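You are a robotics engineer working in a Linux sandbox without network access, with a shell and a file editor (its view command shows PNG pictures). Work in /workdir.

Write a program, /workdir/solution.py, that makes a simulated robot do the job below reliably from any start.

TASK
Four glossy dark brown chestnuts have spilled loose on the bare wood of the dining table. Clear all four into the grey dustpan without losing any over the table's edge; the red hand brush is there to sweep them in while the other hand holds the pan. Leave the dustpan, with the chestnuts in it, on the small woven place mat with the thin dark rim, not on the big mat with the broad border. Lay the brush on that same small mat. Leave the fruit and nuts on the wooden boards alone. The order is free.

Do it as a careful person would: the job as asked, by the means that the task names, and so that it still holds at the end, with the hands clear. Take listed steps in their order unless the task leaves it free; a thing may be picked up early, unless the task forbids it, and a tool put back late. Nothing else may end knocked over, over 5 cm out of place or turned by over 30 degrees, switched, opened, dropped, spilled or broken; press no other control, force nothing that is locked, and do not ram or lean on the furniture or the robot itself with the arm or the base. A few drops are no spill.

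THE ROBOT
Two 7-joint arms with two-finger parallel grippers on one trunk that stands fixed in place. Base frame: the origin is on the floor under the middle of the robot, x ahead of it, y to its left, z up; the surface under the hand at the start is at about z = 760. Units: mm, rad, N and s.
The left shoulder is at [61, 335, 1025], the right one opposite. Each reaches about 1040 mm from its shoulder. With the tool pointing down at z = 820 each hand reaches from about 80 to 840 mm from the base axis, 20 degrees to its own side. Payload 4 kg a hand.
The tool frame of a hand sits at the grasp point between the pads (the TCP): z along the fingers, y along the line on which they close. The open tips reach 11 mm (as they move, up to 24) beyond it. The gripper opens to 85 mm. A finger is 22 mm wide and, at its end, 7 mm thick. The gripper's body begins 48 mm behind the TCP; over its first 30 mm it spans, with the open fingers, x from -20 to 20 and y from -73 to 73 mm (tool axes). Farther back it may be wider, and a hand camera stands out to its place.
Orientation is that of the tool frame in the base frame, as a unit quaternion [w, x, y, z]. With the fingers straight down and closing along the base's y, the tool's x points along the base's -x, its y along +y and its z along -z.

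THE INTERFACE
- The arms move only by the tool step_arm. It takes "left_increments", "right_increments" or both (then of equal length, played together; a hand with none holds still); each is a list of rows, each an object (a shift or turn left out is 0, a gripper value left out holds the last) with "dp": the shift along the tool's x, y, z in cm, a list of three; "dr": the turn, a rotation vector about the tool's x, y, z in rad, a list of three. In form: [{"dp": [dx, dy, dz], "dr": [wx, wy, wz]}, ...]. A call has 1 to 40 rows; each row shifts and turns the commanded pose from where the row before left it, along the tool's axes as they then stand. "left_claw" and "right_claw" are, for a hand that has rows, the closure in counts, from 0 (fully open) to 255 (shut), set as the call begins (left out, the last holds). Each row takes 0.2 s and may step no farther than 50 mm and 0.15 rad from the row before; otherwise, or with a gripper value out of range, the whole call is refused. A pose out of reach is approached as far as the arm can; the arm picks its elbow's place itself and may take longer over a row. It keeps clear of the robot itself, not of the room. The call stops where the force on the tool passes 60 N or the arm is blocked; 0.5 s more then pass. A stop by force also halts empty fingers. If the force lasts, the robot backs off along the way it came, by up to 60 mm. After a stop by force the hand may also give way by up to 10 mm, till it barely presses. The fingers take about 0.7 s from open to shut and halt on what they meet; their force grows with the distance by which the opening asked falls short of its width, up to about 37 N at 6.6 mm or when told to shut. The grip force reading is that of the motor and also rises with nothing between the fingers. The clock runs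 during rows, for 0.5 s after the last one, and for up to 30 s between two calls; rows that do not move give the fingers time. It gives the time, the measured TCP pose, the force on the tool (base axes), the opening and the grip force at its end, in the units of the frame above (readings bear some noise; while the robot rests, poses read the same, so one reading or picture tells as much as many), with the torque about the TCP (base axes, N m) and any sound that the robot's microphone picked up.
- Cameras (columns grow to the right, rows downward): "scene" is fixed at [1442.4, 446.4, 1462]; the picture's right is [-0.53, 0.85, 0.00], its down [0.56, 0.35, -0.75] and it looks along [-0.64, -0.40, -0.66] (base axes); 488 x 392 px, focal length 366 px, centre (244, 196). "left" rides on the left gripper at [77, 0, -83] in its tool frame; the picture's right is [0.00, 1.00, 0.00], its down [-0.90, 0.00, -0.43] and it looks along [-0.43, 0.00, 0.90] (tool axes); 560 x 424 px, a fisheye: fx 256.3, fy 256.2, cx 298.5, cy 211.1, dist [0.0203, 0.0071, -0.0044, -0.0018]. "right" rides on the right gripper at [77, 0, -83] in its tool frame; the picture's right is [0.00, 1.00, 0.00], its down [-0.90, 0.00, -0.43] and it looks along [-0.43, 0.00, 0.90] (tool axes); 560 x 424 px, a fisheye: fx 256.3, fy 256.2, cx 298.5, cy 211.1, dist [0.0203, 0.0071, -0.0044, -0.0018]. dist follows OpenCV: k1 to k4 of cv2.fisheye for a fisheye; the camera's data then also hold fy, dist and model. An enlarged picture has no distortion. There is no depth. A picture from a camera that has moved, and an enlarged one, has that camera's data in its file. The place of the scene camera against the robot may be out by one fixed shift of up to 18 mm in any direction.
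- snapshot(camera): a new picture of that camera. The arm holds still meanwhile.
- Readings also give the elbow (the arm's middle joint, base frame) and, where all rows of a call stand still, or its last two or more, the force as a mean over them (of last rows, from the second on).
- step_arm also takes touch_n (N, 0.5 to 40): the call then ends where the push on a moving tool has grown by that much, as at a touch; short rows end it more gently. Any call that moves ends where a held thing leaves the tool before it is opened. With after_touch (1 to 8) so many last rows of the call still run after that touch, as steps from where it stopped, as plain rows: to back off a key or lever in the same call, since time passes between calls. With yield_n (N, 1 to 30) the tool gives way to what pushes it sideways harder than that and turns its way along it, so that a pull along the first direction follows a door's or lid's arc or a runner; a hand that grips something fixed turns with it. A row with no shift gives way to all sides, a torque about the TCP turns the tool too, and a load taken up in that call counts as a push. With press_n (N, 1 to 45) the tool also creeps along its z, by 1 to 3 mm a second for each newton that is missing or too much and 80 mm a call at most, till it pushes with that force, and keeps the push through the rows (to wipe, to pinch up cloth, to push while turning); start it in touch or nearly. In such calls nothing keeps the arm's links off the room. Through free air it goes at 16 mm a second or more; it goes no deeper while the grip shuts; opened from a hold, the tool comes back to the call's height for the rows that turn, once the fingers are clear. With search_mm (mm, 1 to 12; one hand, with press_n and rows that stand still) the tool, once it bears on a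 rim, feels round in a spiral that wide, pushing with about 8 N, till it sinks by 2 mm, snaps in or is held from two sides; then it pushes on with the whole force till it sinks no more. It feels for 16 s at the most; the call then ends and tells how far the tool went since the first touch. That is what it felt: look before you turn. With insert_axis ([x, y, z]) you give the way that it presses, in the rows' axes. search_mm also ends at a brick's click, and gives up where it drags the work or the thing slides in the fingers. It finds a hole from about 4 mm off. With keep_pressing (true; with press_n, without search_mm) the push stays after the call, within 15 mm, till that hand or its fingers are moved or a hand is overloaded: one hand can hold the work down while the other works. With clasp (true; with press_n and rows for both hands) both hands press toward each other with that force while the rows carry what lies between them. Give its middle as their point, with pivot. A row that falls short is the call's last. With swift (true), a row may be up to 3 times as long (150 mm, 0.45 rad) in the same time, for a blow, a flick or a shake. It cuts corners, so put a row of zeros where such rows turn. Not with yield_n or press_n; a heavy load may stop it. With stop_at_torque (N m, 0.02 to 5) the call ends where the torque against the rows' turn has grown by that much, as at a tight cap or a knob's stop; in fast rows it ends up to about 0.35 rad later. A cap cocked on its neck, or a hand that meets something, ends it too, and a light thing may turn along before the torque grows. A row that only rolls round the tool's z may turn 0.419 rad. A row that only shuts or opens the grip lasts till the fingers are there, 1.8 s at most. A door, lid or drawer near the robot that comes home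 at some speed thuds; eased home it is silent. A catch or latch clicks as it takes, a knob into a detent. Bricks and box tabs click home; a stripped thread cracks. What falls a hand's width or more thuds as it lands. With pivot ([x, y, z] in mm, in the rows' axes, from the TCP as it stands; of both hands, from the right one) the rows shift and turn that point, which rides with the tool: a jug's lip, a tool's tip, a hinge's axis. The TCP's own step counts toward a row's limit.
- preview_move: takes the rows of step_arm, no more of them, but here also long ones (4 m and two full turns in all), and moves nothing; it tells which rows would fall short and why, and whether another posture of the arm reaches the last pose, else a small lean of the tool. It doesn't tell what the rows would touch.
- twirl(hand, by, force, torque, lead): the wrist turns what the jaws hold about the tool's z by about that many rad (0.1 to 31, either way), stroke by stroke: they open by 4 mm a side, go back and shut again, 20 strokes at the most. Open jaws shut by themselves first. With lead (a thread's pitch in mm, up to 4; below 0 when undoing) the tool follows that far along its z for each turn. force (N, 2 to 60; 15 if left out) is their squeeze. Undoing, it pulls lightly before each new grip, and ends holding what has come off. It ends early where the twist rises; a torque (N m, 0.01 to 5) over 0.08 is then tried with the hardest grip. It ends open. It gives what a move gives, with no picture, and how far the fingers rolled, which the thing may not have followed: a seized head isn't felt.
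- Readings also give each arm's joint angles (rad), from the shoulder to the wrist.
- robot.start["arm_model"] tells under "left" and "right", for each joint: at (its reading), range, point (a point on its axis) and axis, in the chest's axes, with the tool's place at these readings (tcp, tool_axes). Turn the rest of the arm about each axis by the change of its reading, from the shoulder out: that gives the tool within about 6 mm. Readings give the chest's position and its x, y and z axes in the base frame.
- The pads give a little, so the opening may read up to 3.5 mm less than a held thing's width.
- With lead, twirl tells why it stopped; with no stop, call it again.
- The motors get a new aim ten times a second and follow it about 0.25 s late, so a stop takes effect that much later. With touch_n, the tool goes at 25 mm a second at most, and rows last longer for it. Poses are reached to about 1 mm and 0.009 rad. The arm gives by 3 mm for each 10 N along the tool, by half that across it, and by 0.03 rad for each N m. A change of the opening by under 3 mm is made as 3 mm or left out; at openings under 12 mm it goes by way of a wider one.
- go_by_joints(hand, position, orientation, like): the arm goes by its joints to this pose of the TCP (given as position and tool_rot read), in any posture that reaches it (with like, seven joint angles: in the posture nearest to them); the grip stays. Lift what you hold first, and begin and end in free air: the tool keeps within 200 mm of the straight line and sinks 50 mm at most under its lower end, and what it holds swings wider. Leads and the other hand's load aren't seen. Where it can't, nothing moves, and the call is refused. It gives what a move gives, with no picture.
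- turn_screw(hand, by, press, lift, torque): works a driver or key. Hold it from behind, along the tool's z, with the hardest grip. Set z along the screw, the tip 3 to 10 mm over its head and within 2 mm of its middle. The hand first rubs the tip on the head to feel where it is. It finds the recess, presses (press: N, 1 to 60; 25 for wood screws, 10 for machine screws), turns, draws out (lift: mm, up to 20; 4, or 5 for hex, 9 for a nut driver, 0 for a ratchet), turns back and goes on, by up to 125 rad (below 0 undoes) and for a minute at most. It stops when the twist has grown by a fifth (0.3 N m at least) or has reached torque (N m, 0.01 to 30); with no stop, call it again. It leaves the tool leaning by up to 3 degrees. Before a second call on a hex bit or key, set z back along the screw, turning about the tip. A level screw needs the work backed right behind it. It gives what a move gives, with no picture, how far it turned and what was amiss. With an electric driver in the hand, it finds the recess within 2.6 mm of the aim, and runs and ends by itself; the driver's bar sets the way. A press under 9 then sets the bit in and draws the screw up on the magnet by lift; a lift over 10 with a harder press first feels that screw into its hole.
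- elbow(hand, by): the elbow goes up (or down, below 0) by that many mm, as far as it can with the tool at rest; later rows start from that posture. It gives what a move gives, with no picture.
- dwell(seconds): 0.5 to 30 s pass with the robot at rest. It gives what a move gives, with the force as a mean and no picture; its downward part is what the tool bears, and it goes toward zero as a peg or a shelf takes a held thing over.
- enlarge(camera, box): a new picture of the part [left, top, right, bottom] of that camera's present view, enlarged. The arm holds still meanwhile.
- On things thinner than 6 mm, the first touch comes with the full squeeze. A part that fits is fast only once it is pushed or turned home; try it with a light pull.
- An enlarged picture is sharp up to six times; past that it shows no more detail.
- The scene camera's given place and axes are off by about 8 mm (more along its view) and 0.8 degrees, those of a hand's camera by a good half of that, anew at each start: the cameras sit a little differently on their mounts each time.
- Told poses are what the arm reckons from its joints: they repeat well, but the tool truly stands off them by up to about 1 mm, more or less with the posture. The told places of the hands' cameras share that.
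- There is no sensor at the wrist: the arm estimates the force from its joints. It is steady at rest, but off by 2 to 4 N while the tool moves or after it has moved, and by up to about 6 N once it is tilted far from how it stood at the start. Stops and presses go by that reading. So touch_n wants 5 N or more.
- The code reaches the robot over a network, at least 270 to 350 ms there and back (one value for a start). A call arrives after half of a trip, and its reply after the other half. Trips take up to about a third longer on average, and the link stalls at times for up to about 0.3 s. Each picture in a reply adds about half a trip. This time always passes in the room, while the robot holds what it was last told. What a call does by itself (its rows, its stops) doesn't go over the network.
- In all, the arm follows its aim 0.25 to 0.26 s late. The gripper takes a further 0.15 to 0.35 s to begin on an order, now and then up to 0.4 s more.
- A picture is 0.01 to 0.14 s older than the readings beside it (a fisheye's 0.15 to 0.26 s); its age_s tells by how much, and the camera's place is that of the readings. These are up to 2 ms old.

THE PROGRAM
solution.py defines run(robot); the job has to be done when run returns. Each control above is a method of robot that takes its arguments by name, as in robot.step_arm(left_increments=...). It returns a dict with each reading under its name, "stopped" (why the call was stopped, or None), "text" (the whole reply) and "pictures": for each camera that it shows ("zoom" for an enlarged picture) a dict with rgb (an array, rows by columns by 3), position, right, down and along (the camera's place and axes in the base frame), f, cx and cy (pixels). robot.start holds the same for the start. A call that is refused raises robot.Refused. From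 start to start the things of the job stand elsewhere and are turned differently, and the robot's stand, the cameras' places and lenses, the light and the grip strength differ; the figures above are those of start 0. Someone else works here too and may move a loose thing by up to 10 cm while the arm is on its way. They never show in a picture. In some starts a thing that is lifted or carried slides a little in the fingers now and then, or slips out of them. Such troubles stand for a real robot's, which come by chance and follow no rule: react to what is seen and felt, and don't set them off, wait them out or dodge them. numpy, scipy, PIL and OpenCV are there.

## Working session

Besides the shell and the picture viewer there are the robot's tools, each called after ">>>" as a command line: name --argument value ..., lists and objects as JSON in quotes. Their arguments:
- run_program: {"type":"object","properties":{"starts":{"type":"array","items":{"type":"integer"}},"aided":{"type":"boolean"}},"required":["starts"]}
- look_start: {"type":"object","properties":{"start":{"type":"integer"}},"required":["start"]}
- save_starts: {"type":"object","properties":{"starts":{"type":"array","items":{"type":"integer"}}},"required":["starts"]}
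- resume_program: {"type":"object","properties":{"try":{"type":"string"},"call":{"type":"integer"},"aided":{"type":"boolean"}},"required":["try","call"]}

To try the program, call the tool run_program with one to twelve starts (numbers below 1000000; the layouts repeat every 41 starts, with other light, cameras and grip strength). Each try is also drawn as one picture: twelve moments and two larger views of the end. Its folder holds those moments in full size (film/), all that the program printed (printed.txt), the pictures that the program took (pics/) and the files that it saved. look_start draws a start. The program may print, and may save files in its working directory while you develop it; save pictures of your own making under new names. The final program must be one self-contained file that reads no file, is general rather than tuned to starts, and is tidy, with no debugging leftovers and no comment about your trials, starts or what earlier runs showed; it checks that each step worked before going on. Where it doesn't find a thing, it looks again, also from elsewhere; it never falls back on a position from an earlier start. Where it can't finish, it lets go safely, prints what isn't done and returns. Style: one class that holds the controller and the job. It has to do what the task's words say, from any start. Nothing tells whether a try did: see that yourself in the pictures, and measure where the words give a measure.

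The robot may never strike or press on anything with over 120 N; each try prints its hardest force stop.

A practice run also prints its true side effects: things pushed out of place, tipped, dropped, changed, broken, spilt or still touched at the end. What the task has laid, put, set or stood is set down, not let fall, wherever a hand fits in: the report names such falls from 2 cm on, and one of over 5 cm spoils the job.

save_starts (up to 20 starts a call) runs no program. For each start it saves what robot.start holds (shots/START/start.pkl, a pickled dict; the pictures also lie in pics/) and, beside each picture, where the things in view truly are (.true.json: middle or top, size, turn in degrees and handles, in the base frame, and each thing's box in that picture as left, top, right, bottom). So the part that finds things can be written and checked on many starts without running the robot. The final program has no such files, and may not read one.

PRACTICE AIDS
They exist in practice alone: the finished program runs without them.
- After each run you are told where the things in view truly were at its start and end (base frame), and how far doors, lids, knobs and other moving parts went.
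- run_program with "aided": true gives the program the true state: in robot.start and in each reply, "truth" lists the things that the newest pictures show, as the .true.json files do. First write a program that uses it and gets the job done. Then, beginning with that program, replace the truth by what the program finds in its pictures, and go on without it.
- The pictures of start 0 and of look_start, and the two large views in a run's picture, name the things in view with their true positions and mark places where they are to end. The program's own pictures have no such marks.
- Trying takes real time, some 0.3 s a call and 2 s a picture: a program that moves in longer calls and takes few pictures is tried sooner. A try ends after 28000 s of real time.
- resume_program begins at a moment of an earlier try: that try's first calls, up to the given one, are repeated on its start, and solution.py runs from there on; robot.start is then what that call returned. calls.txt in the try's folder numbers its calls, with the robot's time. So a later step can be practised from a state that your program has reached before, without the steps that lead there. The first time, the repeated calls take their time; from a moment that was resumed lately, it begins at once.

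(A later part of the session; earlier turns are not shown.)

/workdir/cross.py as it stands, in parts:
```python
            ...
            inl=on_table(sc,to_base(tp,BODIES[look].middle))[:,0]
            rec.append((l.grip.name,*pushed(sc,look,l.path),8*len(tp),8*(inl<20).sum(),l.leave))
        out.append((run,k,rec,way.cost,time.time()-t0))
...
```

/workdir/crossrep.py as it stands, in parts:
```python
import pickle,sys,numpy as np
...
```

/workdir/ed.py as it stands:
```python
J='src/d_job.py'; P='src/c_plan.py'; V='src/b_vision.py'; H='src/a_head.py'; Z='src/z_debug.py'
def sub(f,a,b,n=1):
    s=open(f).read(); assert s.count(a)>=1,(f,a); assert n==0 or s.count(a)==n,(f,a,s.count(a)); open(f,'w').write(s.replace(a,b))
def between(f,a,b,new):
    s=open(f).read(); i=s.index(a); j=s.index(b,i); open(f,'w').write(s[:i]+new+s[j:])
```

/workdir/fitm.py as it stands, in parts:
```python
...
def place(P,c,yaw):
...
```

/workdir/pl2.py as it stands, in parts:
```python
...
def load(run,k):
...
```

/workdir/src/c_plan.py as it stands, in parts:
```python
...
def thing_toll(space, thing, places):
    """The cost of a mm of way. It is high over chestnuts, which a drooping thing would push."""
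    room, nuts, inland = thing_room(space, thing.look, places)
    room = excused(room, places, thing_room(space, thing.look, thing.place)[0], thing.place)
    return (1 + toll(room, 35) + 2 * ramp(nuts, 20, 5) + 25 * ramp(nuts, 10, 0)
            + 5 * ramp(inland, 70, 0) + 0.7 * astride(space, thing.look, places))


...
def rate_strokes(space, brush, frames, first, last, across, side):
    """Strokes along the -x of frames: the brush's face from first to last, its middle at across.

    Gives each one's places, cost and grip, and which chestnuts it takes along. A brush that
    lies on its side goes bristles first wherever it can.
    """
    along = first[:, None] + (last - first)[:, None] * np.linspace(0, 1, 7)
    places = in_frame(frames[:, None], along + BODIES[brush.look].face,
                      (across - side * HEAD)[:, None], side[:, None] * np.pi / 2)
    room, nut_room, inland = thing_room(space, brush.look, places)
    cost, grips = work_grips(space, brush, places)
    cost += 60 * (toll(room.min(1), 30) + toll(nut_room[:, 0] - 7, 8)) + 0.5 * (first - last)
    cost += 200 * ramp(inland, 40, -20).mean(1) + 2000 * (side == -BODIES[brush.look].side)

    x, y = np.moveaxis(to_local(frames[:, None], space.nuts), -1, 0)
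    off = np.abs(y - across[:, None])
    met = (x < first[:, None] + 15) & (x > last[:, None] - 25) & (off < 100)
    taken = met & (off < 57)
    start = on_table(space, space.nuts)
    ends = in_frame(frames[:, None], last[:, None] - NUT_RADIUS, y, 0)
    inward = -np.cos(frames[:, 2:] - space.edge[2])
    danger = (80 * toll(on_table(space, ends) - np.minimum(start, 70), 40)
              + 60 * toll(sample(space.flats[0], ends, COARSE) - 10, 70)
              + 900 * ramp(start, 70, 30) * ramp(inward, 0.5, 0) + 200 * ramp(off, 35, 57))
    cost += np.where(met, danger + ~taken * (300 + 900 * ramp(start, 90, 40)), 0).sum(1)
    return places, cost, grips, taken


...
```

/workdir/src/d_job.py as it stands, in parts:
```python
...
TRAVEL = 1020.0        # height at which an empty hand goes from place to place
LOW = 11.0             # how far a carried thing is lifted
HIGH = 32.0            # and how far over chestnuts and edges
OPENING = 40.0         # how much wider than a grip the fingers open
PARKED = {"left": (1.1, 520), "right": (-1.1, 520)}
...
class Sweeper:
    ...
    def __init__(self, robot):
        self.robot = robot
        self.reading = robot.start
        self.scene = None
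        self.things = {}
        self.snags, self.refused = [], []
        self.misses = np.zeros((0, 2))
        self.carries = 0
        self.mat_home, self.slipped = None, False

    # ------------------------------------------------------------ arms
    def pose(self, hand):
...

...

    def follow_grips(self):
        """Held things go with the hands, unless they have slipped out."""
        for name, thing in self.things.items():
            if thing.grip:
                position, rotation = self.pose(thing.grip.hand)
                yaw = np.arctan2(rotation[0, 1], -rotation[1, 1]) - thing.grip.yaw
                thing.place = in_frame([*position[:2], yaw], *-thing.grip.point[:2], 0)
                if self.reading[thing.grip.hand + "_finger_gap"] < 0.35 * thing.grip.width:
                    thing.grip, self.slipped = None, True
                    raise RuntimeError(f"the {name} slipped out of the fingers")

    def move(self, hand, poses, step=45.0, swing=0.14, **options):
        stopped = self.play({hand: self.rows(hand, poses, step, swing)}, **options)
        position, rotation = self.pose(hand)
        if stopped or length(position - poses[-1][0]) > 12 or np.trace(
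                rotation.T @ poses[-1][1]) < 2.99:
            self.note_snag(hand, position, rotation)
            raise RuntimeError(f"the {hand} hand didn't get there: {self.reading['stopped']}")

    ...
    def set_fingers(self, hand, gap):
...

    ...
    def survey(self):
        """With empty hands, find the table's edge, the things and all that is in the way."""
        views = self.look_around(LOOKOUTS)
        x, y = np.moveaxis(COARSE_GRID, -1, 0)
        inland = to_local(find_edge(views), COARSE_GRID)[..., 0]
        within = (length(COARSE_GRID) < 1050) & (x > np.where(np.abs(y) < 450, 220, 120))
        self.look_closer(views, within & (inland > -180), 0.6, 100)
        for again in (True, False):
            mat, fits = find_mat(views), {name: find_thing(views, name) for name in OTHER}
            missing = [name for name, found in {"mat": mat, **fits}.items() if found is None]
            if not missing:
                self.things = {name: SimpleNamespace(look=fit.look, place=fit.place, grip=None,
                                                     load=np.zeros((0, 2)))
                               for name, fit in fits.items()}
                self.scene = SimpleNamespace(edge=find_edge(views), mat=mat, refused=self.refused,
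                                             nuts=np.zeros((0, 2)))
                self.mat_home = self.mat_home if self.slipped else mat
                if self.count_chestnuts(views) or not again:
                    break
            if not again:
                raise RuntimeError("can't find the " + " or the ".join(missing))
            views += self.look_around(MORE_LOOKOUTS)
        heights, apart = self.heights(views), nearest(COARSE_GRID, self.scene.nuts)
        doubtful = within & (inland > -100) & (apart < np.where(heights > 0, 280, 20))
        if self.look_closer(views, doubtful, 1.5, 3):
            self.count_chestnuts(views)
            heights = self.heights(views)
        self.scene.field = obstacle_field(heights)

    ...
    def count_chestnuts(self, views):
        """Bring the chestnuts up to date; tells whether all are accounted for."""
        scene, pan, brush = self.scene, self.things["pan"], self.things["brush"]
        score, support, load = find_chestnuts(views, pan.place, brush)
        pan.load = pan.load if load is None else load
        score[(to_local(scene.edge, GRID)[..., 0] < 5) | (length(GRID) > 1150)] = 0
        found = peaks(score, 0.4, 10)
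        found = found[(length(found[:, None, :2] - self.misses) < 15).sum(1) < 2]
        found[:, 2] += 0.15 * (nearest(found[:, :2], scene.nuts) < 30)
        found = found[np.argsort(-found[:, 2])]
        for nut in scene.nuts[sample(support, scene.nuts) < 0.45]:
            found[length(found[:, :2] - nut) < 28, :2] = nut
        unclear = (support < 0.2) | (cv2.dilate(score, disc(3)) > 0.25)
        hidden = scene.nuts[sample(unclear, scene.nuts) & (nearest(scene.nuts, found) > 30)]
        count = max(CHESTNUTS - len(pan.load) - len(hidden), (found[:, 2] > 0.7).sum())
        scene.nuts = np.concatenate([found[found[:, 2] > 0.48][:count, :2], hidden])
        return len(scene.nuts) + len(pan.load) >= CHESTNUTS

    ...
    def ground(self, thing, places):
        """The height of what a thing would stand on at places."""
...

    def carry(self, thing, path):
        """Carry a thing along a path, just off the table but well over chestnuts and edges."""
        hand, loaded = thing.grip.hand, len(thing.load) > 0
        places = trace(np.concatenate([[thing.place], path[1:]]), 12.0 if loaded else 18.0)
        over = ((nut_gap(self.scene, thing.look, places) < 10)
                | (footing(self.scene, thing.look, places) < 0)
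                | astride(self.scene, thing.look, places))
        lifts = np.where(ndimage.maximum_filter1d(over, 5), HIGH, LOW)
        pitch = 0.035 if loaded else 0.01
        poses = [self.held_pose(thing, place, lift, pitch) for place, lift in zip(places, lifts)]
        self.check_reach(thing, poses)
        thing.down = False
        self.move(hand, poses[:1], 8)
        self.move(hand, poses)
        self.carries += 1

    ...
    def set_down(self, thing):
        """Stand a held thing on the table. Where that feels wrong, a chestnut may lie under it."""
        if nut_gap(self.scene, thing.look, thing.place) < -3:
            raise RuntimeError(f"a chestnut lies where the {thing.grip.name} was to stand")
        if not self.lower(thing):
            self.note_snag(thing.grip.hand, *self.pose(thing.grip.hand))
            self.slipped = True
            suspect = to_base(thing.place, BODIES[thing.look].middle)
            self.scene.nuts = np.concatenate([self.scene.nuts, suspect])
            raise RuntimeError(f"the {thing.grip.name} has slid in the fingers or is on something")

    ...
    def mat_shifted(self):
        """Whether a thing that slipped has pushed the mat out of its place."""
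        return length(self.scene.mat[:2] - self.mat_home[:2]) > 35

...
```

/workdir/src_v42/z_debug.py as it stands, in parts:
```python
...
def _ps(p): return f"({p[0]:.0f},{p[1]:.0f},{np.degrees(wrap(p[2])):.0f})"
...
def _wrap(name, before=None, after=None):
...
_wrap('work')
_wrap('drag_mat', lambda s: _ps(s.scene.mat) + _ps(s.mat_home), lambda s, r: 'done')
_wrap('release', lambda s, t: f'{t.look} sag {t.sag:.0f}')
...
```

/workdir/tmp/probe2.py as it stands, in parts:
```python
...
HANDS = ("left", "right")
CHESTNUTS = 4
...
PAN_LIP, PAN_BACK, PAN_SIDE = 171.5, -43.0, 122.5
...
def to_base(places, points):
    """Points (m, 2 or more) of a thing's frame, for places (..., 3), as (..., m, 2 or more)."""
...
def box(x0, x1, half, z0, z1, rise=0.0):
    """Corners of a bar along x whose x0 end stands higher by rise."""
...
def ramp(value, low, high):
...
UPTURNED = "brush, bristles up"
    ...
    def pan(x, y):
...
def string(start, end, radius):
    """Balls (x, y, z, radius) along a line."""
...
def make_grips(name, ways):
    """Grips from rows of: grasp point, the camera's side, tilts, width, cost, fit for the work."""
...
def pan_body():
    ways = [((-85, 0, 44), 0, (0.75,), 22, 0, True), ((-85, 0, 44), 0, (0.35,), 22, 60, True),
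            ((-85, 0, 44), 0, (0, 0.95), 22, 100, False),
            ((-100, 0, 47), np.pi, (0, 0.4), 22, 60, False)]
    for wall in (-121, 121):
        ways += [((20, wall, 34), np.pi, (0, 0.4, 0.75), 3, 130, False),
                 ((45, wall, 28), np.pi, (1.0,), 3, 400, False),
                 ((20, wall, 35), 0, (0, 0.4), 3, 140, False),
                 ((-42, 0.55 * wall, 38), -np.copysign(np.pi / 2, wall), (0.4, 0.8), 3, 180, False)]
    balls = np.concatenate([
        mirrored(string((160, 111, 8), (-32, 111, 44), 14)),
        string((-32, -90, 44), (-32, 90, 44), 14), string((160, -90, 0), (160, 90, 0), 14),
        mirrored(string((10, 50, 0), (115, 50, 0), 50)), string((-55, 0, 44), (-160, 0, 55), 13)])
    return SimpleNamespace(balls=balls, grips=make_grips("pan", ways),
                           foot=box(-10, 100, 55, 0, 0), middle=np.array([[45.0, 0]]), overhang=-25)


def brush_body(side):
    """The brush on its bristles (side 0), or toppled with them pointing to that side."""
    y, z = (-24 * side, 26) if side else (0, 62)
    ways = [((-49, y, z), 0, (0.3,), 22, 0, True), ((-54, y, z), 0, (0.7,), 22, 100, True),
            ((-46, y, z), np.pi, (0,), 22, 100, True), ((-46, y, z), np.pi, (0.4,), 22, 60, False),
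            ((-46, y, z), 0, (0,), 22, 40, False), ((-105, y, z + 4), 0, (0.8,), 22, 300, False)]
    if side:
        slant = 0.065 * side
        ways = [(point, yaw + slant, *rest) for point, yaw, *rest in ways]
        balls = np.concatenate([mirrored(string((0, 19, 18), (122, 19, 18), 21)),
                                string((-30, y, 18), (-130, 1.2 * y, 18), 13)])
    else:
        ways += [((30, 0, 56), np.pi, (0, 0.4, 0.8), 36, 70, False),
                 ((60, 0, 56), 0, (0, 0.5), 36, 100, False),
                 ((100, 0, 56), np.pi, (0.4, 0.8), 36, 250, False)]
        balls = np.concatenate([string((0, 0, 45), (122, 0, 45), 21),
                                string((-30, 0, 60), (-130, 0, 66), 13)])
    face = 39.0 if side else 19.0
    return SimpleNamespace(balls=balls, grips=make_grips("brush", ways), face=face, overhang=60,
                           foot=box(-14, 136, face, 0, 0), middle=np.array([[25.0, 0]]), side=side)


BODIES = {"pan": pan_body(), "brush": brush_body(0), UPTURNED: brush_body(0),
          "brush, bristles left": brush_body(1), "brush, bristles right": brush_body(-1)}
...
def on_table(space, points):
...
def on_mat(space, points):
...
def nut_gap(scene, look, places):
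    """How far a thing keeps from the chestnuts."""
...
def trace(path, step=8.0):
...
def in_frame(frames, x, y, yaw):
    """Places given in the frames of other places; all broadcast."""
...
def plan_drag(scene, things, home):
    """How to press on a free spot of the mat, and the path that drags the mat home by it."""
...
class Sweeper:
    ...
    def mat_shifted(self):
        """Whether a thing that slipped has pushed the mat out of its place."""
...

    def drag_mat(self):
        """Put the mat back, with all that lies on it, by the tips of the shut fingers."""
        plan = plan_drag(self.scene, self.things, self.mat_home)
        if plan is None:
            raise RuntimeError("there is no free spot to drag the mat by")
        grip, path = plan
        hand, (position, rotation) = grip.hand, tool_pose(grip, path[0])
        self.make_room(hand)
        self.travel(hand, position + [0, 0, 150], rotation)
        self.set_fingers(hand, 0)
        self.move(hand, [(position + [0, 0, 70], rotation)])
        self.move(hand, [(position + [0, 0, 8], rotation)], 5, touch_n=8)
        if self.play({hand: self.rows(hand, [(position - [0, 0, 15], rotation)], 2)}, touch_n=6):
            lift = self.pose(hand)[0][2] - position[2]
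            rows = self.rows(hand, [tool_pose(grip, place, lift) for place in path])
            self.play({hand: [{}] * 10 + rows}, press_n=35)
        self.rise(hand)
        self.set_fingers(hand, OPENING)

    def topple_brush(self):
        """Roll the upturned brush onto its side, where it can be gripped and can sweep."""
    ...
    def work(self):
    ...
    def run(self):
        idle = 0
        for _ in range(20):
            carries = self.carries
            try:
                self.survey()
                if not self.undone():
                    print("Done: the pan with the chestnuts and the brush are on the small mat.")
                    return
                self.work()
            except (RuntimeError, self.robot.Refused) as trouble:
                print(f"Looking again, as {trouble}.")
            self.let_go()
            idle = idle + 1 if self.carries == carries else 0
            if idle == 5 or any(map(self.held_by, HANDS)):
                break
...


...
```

```bash
cd /workdir && cat > tmp/x.py <<'E'
from ed import *
sub(J,'''LOW = 11.0             # how far a carried thing is lifted
HIGH = 32.0            # and how far over chestnuts and edges
''','''LOW = 8.0              # how far a carried thing is lifted
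HIGH = 32.0            # and how far over chestnuts and beyond the table
''')
sub(J,'''        self.mat_home, self.slipped = None, False
''','''        self.mat_home = None
''')
between(J,'''    def follow_grips(self):''','''    def move(self''','''    def follow_grips(self):
        """Held things go with the hands, unless they have slipped out."""
        for name, thing in self.things.items():
            if thing.grip:
                grip, hand = thing.grip, thing.grip.hand
                position, rotation = self.pose(hand)
                yaw = np.arctan2(rotation[0, 1], -rotation[1, 1]) - grip.yaw
                thing.place = in_frame([*position[:2], yaw], *-grip.point[:2], 0)
                gap = self.reading[hand + "_finger_gap"]
                if gap < 0.35 * grip.width or self.reading[hand + "_gripper_force"] < 3:
                    thing.grip = None
                    self.set_fingers(hand, gap + 12)
                    raise RuntimeError(f"the {name} slipped out of the fingers")

''')
sub(J,'''self.mat_home = self.mat_home if self.slipped else mat''','''self.mat_home = self.mat_home if self.carries else mat''')
sub(J,'''            self.slipped = True
''','')
between(J,'''    def carry(self, thing, path):''','''        pitch = 0.035 if loaded''','''    def carry(self, thing, path):
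        """Carry a thing along a path, just off the table but well over the chestnuts.

        It rises while its tip passes onto the mat, so that a drooping tip can't push that along.
        """
        hand, loaded, body = thing.grip.hand, len(thing.load) > 0, BODIES[thing.look]
        places = trace(np.concatenate([[thing.place], path[1:]]), 12.0 if loaded else 18.0)
        shares = [ndimage.maximum_filter1d(nut_gap(self.scene, thing.look, places) < 10, 5),
                  ramp(on_table(self.scene, to_base(places, body.middle))[:, 0], 10, -20),
                  0.8 * ramp(on_mat(self.scene, to_base(places, body.tip)).max(-1), -25, 15)]
        lifts = LOW + np.maximum((HIGH - LOW) * np.max(shares, 0),
                                 ndimage.maximum_filter1d(self.ground(thing, places), 5))
''')
sub(P,'''    return SimpleNamespace(balls=balls, grips=make_grips("pan", ways),
                           foot=box(-10, 100, 55, 0, 0), middle=np.array([[45.0, 0]]), overhang=-25)
''','''    return SimpleNamespace(balls=balls, grips=make_grips("pan", ways), overhang=-25,
                           foot=box(-10, 100, 55, 0, 0), middle=np.array([[45.0, 0]]),
                           tip=string((PAN_LIP, -PAN_SIDE, 0), (PAN_LIP, PAN_SIDE, 0), 20))
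''')
sub(P,'''                           foot=box(-14, 136, face, 0, 0), middle=np.array([[25.0, 0]]), side=side)
''','''                           foot=box(-14, 136, face, 0, 0), middle=np.array([[25.0, 0]]),
                           tip=box(115, 136, face, 0, 0), side=side)
''')
between(J,'''        count = max(CHESTNUTS - len(pan.load)''','''        return len(scene.nuts) + len''','''        found = found[found[:, 2] > 0.48]
        wanted = np.arange(len(found)) < CHESTNUTS - len(pan.load) - len(hidden)
        plain = (found[:, 2] > 0.7) & (on_table(scene, found) > 40)
        scene.nuts = np.concatenate([found[wanted | plain, :2], hidden])
''')
sub(J,'''        """Whether a thing that slipped has pushed the mat out of its place."""''','''        """Whether the mat has been pushed out of its place since the work began."""''')
E
python3 - < tmp/x.py; grep -n "def work" -A22 src/d_job.py; sed -n 1,200p runs/042_start16419/log.txt | cut -c1-230 | tail -60
```

```text
520:    def work(self):
521-        if self.things["brush"].look == UPTURNED:
522-            self.topple_brush()
523-            return
524-        for _ in range(30):
525-            if not len(self.scene.nuts) or not self.sweep():
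526-                break
527-        for _ in range(6):
528-            if self.follow(plan_draw_out(self.scene, self.things)):
529-                legs = plan_tidy(self.scene, self.things)
530-                if legs is None:
531-                    raise RuntimeError("there is no way to the mat")
532-                if self.follow(legs):
533-                    break
534-        if self.mat_shifted() and not any(map(self.held_by, HANDS)):
535-            self.drag_mat()
536-
537-    def run(self):
538-        idle = 0
539-        for _ in range(20):
540-            carries = self.carries
541-            try:
542-                self.survey()
[665 c307] glance ok  (665,-338) (440,-322) load (43,-41) (74,-36)
[674 c310] carry brush (525,-225,-45)(550,-200,-30)(635,-264,-30) j[ 1.3  1.1  0.8  1.3 -1.   0.4  0.3]
[678 c312] lower ok sag -0.2
[682 c315] carry brush (550,-175,-45) j[ 0.6  0.8 -0.2  1.8 -0.7 -0.2  0.8]
[687 c317] lower ok sag -0.4
[687 c317] take pan:r(-85, 0)+0.95(1005,-152,-27)
[696 c321] glance ok  (665,-338) (440,-322) load (43,-43) (74,-39)
[708 c325] EXC in take RuntimeError('the fingers missed the pan') | pan(1003,-150,-26) brush(550,-174,-45) nuts (665,-338) (440,-322) load (43,-43) (74,-39)
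[708 c325] let_go 
[708 c325] release brush sag -0
[750 c351] look_at [ 220. -710.]
[760 c354] look_at [ 270. -470.]
[768 c356] look_at [ 240. -310.]
[772 c358] survey pan(1003,-153,-26) brush(552,-176,-46) nuts (662,-340) (440,-322) load (44,-39) (73,-36) mat(962,-237,124) edge(340,-342,-45)
[772 c358] follow p.pB
[772 c358] take pan:r(-85, 0)+0.95(1003,-153,-26)
[786 c362] glance ok  (662,-340) (440,-322) load (43,-43) (74,-39)
[797 c366] EXC in take RuntimeError('the fingers missed the pan') | pan(1004,-152,-26) brush(552,-176,-46) nuts (662,-340) (440,-322) load (43,-43) (74,-39)
[797 c366] let_go 
[829 c386] look_at [ 220. -710.]
[838 c389] look_at [ 270. -480.]
[846 c391] look_at [ 240. -320.]
[850 c393] survey pan(1003,-154,-26) brush(550,-174,-45) nuts (662,-340) (440,-322) load (42,-42) (76,-37) mat(962,-237,124) edge(340,-342,-45)
[850 c393] follow P.pB
[861 c394] take pan:l(-85, 0)+0.95(1003,-154,-26)
[870 c398] glance ok  (662,-340) (440,-322) load (39,-44) (76,-40)
[881 c402] EXC in take RuntimeError('the fingers missed the pan') | pan(1004,-149,-26) brush(550,-174,-45) nuts (662,-340) (440,-322) load (39,-44) (76,-40)
[881 c402] let_go 
[912 c422] look_at [ 220. -710.]
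[922 c425] look_at [ 270. -470.]
[930 c427] look_at [ 240. -310.]
[934 c429] survey pan(1004,-154,-26) brush(548,-172,-45) nuts (662,-340) (440,-322) load (40,-40) (75,-37) mat(962,-237,124) edge(340,-342,-45)
[934 c429] follow P.pB
[947 c430] take pan:l(-85, 0)+0.95(1004,-154,-26)
[956 c434] glance ok  (662,-340) (440,-322) load (40,-44) (77,-40)
[964 c438] glance ok  (662,-340) (440,-322) load (41,-40) (80,-40)
   c440 STOP stopped in row 5 (left hand): the arm was blocked; the commanded pose is now the measured one
[968 c440] EXC in carry RuntimeError("the left hand didn't get there: stopped in row 5 (left hand): the arm was blocked; the commanded pose is now the measured one") | pan(999,-145,-26) brush(548,-172,-45) nuts (662,-340) (440,-32
[968 c440] let_go 
[971 c442] lower ok sag 0.8
[971 c442] release pan sag 1
[1007 c464] look_at [ 220. -710.]
[1016 c467] look_at [ 270. -480.]
[1024 c469] look_at [ 240. -320.]
[1027 c471] survey pan(999,-150,-27) brush(552,-176,-45) nuts (660,-340) (440,-322) load (42,-37) (76,-37) mat(962,-237,124) edge(340,-342,-45)
   plan_sweep #16 NONE 38s
   plan_sweep #17 NONE 39s
   plan_tidy #18 NONE 37s
[1027 c471] EXC in work RuntimeError('there is no way to the mat') | pan(999,-150,-27) brush(552,-176,-45) nuts (660,-340) (440,-322) load (42,-37) (76,-37)
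[1027 c471] let_go 
[1085 c490] look_at [ 220. -710.]
[1094 c493] look_at [ 270. -470.]
[1103 c495] look_at [ 240. -310.]
[1106 c497] survey pan(1000,-150,-26) brush(548,-172,-45) nuts (662,-340) (440,-322) load (41,-38) (77,-37) mat(962,-236,124) edge(337,-342,-45)
   plan_sweep #19 NONE 37s
   plan_sweep #20 NONE 38s
   plan_tidy #21 NONE 34s
[1106 c497] EXC in work RuntimeError('there is no way to the mat') | pan(1000,-150,-26) brush(548,-172,-45) nuts (662,-340) (440,-322) load (41,-38) (77,-37)
[1106 c497] let_go 
[1106 c497] END real 2966s pictures 158 mem 471 go_by_joints 639 snapshot 250 step_arm 1620 preview_move 112
```

```bash
cd /workdir && cat > tmp/x.py <<'E'
from ed import *
sub(J,'''        """Put the mat back, with all that lies on it, by the tips of the shut fingers."""
        plan = plan_drag(self.scene, self.things, self.mat_home)
        if plan is None:
            raise RuntimeError("there is no free spot to drag the mat by")
        grip, path = plan
''','''        """Put the mat back, with all that lies on it, by the tips of the shut fingers."""
''')
sub(J,"def drag_mat(self):","def drag_mat(self, grip, path):")
between(J,'''    def work(self):''','''        for _ in range(30):''','''    def work(self, idle):
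        """Do what the last survey calls for; idle counts the rounds in which nothing was carried."""
        if self.things["brush"].look == UPTURNED:
            self.topple_brush()
            return
        drag = idle < 3 and self.mat_shifted() and plan_drag(self.scene, self.things, self.mat_home)
        if drag:
            self.drag_mat(*drag)
            return
''')
sub(J,'''        if self.mat_shifted() and not any(map(self.held_by, HANDS)):
            self.drag_mat()
''','')
sub(J,"self.work()","self.work(idle)")
sub(J,"if idle == 5 or","if idle == 6 or")
sub(Z,"_wrap('drag_mat', lambda s: _ps(s.scene.mat) + _ps(s.mat_home), lambda s, r: 'done')","_wrap('drag_mat', lambda s, g, p: _ps(s.scene.mat) + _ps(s.mat_home), lambda s, r, g, p: 'done')")
E
python3 - < tmp/x.py; grep survey runs/042_start16419/log.txt | cut -c1-220; cat pl2.py | head -30; python3 - <<'E'
from pl2 import *
sc,T=load('042_start16419',16)
sc0,_=load('042_start16419',0)
print(sc.mat,sc0.mat)
r=plan_drag(sc,T,sc0.mat)
print(r[0],r[1][[0,-1]])
E
```

```text
[54 c24] survey pan(774,-805,119) brush(537,-517,-166) nuts (345,-685) (515,-330) (440,-320) (260,-505) load  mat(876,-272,135) edge(340,-342,-45)
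[634 c298] survey pan(1005,-152,-27) brush(547,-383,-93) nuts (660,-340) (440,-322) load (43,-41) (74,-36) mat(962,-237,124) edge(340,-342,-45)
[772 c358] survey pan(1003,-153,-26) brush(552,-176,-46) nuts (662,-340) (440,-322) load (44,-39) (73,-36) mat(962,-237,124) edge(340,-342,-45)
[850 c393] survey pan(1003,-154,-26) brush(550,-174,-45) nuts (662,-340) (440,-322) load (42,-42) (76,-37) mat(962,-237,124) edge(340,-342,-45)
[934 c429] survey pan(1004,-154,-26) brush(548,-172,-45) nuts (662,-340) (440,-322) load (40,-40) (75,-37) mat(962,-237,124) edge(340,-342,-45)
[1027 c471] survey pan(999,-150,-27) brush(552,-176,-45) nuts (660,-340) (440,-322) load (42,-37) (76,-37) mat(962,-237,124) edge(340,-342,-45)
[1106 c497] survey pan(1000,-150,-26) brush(548,-172,-45) nuts (662,-340) (440,-322) load (41,-38) (77,-37) mat(962,-236,124) edge(337,-342,-45)
import gzip,glob
from pllib import *
def plans(run): return pickle.load(gzip.open(glob.glob(f'runs/{run}*/plans.pkl.gz')[0]))
def load(run,k):
    name,sc,T=plans(run)[k]
    f=np.full((76,)+sc.field.shape[1:],120,np.float32); f[:34]=sc.field; sc.field=f
    H=(f[:34]<0).sum(0)*10.; sc.heights=H
    for t in T.values():
        if t.grip is not None: pass
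    return sc,T
def drawH(sc,T,box=None,k=2.0):
    im=canvas(sc)
    X,Y=np.meshgrid(np.arange(1300,100,-2.),np.arange(1100,-1100,-2.),indexing='ij'); G=np.stack([X,Y],-1)
    h=sample(sc.heights,G,COARSE); col=cv2.applyColorMap(np.uint8(np.clip(h*1.1,0,255)),cv2.COLORMAP_JET)
    im[h>0]=col[h>0]
    a=to_base(sc.edge,[(0,-1500),(0,1500)]); cv2.polylines(im,[px(a)],False,(0,0,0),1)
    for n in sc.nuts: cv2.circle(im,tuple(map(int,px(n))),8,(20,40,110),-1)
    for n in T: thing(im,n,T[n].place,(0,0,0),2,T[n].grip)
    return im
[ 962.  -237.     2.2] [ 876.  -272.     2.3]
namespace(name='mat', hand='right', point=array([ 0.,  0., 30.]), yaw=0, tilt=0.3, width=0, cost=0, work=False) [[ 845.3 -207.2    6.4]
 [ 753.9 -263.4    6.5]]
```

```bash
cd /workdir && sed -i 's/8\*(inl<20).sum(),l.leave))/8*(inl<20).sum(),l.leave,8*ramp(inl,80,20).sum()))/' cross.py && cat >> crossrep.py <<'E'
    if len(L[0])>6: print('    exposure',{n:round(sum(l[6] for l in L if l[0]==n)) for n in ('pan','brush')})
E
cp tmp/cross_b_0.pkl tmp/cross_bold_0.pkl; cp tmp/cross_b_1.pkl tmp/cross_bold_1.pkl; rm -f tmp/var_b.py; head -c 600 pllib.py; (python3 cross.py b 0 & python3 cross.py b 1; wait); python3 crossrep.py b
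```

```text
import sys,time,pickle,os
from svlib import *
exec(open('src/a_head.py').read()+open('src/b_vision.py').read()+open('src/c_plan.py').read())
if not os.path.exists('tmp/H7.pkl'):
    V,pan,br,m,E,P,H=world(7); pickle.dump((H,tr(7,'bamboo place mat')[0]),open('tmp/H7.pkl','wb'))
H7,M7=pickle.load(open('tmp/H7.pkl','rb'))
def scene_of(s):
    M=tr(s,'bamboo place mat')[0]
    loc=to_local(M,COARSE_GRID); src=to_base(M7,loc.reshape(-1,2)).reshape(loc.shape)
    H=sample(H7,src,COARSE); mat=M-[0,0,np.pi/2]
    e=to_local(mat,COARSE_GRID)
    H=np.where((e[...,0]<-325)&((e[...,0]<-430)|(e[...,1]<-20b states 109 none 3 legs 247 regrips 61 way 79528 over edge 1584 time 461
   pan crossing 2 to<10 1 to<35 1
   brush crossing 1 to<10 0 to<35 0
    [('040:12310', 0, 'p', -80)]
    exposure {'pan': 36, 'brush': 3758}
```

```bash
cd /workdir && cat > tmp/var_e.py <<'E'
_src=open('src/c_plan.py').read()
_src=_src.replace("5 * ramp(inland, 70, 0)","12 * ramp(inland, 85, 15)")
_src=_src.replace("cost += 200 * ramp(inland, 40, -20).mean(1) +","cost += 400 * ramp(inland[:, 0], 70, -20) +")
exec(_src)
E
(python3 cross.py e 0 & python3 cross.py e 1; wait); python3 crossrep.py b e
```

```text
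b states 109 none 3 legs 247 regrips 61 way 79528 over edge 1584 time 461
   pan crossing 2 to<10 1 to<35 1
   brush crossing 1 to<10 0 to<35 0
    [('040:12310', 0, 'p', -80)]
    exposure {'pan': 36, 'brush': 3758}
e states 109 none 3 legs 250 regrips 62 way 78344 over edge 640 time 432
   pan crossing 2 to<10 1 to<35 1
   brush crossing 4 to<10 0 to<35 1
    [('040:12310', 0, 'p', -2), ('040:12322', 2, 'b', 26)]
    exposure {'pan': 30, 'brush': 1320}
```

```bash
cd /workdir && cat > tmp/var_f.py <<'E'
_src=open('src/c_plan.py').read()
_src=_src.replace("5 * ramp(inland, 70, 0)","10 * ramp(inland, 85, 15)").replace("25 * ramp(nuts, 10, 0)","45 * ramp(nuts, 10, 0)")
_src=_src.replace("cost += 200 * ramp(inland, 40, -20).mean(1) +","cost += 400 * ramp(inland[:, 0], 70, -20) +")
exec(_src)
E
(python3 cross.py f 0 & python3 cross.py f 1; wait); python3 crossrep.py b e f; grep -n "def work" -A14 src/d_job.py
```

```text
b states 109 none 3 legs 247 regrips 61 way 79528 over edge 1584 time 461
   pan crossing 2 to<10 1 to<35 1
   brush crossing 1 to<10 0 to<35 0
    [('040:12310', 0, 'p', -80)]
    exposure {'pan': 36, 'brush': 3758}
e states 109 none 3 legs 250 regrips 62 way 78344 over edge 640 time 432
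   pan crossing 2 to<10 1 to<35 1
   brush crossing 4 to<10 0 to<35 1
    [('040:12310', 0, 'p', -2), ('040:12322', 2, 'b', 26)]
    exposure {'pan': 30, 'brush': 1320}
f states 109 none 3 legs 254 regrips 66 way 79520 over edge 808 time 543
   pan crossing 2 to<10 1 to<35 1
   brush crossing 1 to<10 0 to<35 0
    [('040:12310', 0, 'p', -2)]
    exposure {'pan': 30, 'brush': 1516}
516:    def work(self, idle):
517-        """Do what the last survey calls for; idle counts the rounds in which nothing was carried."""
518-        if self.things["brush"].look == UPTURNED:
519-            self.topple_brush()
520-            return
521-        drag = idle < 3 and self.mat_shifted() and plan_drag(self.scene, self.things, self.mat_home)
522-        if drag:
523-            self.drag_mat(*drag)
524-            return
525-        for _ in range(30):
526-            if not len(self.scene.nuts) or not self.sweep():
527-                break
528-        for _ in range(6):
529-            if self.follow(plan_draw_out(self.scene, self.things)):
530-                legs = plan_tidy(self.scene, self.things)
```

```bash
cd /workdir && cat > tmp/x.py <<'E'
from ed import *
s=open(P).read()
if "45 * ramp(nuts, 10, 0)" not in s:
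    sub(P,"5 * ramp(inland, 70, 0)","10 * ramp(inland, 85, 15)")
    sub(P,"25 * ramp(nuts, 10, 0)","45 * ramp(nuts, 10, 0)")
    sub(P,"cost += 200 * ramp(inland, 40, -20).mean(1) +","cost += 400 * ramp(inland[:, 0], 70, -20) +")
    sub(J,'''"""Do what the last survey calls for; idle counts the rounds in which nothing was carried."""''','''"""Do what the last survey calls for; idle counts the latest rounds without a carry."""''')
E
python3 - < tmp/x.py; grep -n "ramp(inland" src/c_plan.py; awk 'length>100{print FILENAME": "FNR}' src/[a-d]_*.py; ./build.sh; rm -rf src_v43; cp -r src src_v43; diff src_v42/d_job.py src/d_job.py | head -150
```

```text
253:            + 10 * ramp(inland, 85, 15) + 0.7 * astride(space, thing.look, places))
528:    cost += 400 * ramp(inland[:, 0], 70, -20) + 2000 * (side == -BODIES[brush.look].side)
1869 solution.py
6,7c6,7
< LOW = 11.0             # how far a carried thing is lifted
< HIGH = 32.0            # and how far over chestnuts and edges
---
> LOW = 8.0              # how far a carried thing is lifted
> HIGH = 32.0            # and how far over chestnuts and beyond the table
51c51
<         self.mat_home, self.slipped = None, False
---
>         self.mat_home = None
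92,96c92,99
<                 position, rotation = self.pose(thing.grip.hand)
<                 yaw = np.arctan2(rotation[0, 1], -rotation[1, 1]) - thing.grip.yaw
<                 thing.place = in_frame([*position[:2], yaw], *-thing.grip.point[:2], 0)
<                 if self.reading[thing.grip.hand + "_finger_gap"] < 0.35 * thing.grip.width:
<                     thing.grip, self.slipped = None, True
---
>                 grip, hand = thing.grip, thing.grip.hand
>                 position, rotation = self.pose(hand)
>                 yaw = np.arctan2(rotation[0, 1], -rotation[1, 1]) - grip.yaw
>                 thing.place = in_frame([*position[:2], yaw], *-grip.point[:2], 0)
>                 gap = self.reading[hand + "_finger_gap"]
>                 if gap < 0.35 * grip.width or self.reading[hand + "_gripper_force"] < 3:
>                     thing.grip = None
>                     self.set_fingers(hand, gap + 12)
215c218
<                 self.mat_home = self.mat_home if self.slipped else mat
---
>                 self.mat_home = self.mat_home if self.carries else mat
247,248c250,253
<         count = max(CHESTNUTS - len(pan.load) - len(hidden), (found[:, 2] > 0.7).sum())
<         scene.nuts = np.concatenate([found[found[:, 2] > 0.48][:count, :2], hidden])
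---
>         found = found[found[:, 2] > 0.48]
>         wanted = np.arange(len(found)) < CHESTNUTS - len(pan.load) - len(hidden)
>         plain = (found[:, 2] > 0.7) & (on_table(scene, found) > 40)
>         scene.nuts = np.concatenate([found[wanted | plain, :2], hidden])
311,312c316,320
<         """Carry a thing along a path, just off the table but well over chestnuts and edges."""
<         hand, loaded = thing.grip.hand, len(thing.load) > 0
---
>         """Carry a thing along a path, just off the table but well over the chestnuts.
> 
>         It rises while its tip passes onto the mat, so that a drooping tip can't push that along.
>         """
>         hand, loaded, body = thing.grip.hand, len(thing.load) > 0, BODIES[thing.look]
314,317c322,326
<         over = ((nut_gap(self.scene, thing.look, places) < 10)
<                 | (footing(self.scene, thing.look, places) < 0)
<                 | astride(self.scene, thing.look, places))
<         lifts = np.where(ndimage.maximum_filter1d(over, 5), HIGH, LOW)
---
>         shares = [ndimage.maximum_filter1d(nut_gap(self.scene, thing.look, places) < 10, 5),
>                   ramp(on_table(self.scene, to_base(places, body.middle))[:, 0], 10, -20),
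>                   0.8 * ramp(on_mat(self.scene, to_base(places, body.tip)).max(-1), -25, 15)]
>         lifts = LOW + np.maximum((HIGH - LOW) * np.max(shares, 0),
>                                  ndimage.maximum_filter1d(self.ground(thing, places), 5))
351d359
<             self.slipped = True
460c468
<         """Whether a thing that slipped has pushed the mat out of its place."""
---
>         """Whether the mat has been pushed out of its place since the work began."""
463c471
<     def drag_mat(self):
---
>     def drag_mat(self, grip, path):
465,468d472
<         plan = plan_drag(self.scene, self.things, self.mat_home)
<         if plan is None:
<             raise RuntimeError("there is no free spot to drag the mat by")
<         grip, path = plan
512c516,517
<     def work(self):
---
>     def work(self, idle):
>         """Do what the last survey calls for; idle counts the latest rounds without a carry."""
515a521,524
>         drag = idle < 3 and self.mat_shifted() and plan_drag(self.scene, self.things, self.mat_home)
>         if drag:
>             self.drag_mat(*drag)
>             return
526,527d534
<         if self.mat_shifted() and not any(map(self.held_by, HANDS)):
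<             self.drag_mat()
538c545
<                 self.work()
---
>                 self.work(idle)
543c550
<             if idle == 5 or any(map(self.held_by, HANDS)):
---
>             if idle == 6 or any(map(self.held_by, HANDS)):
```

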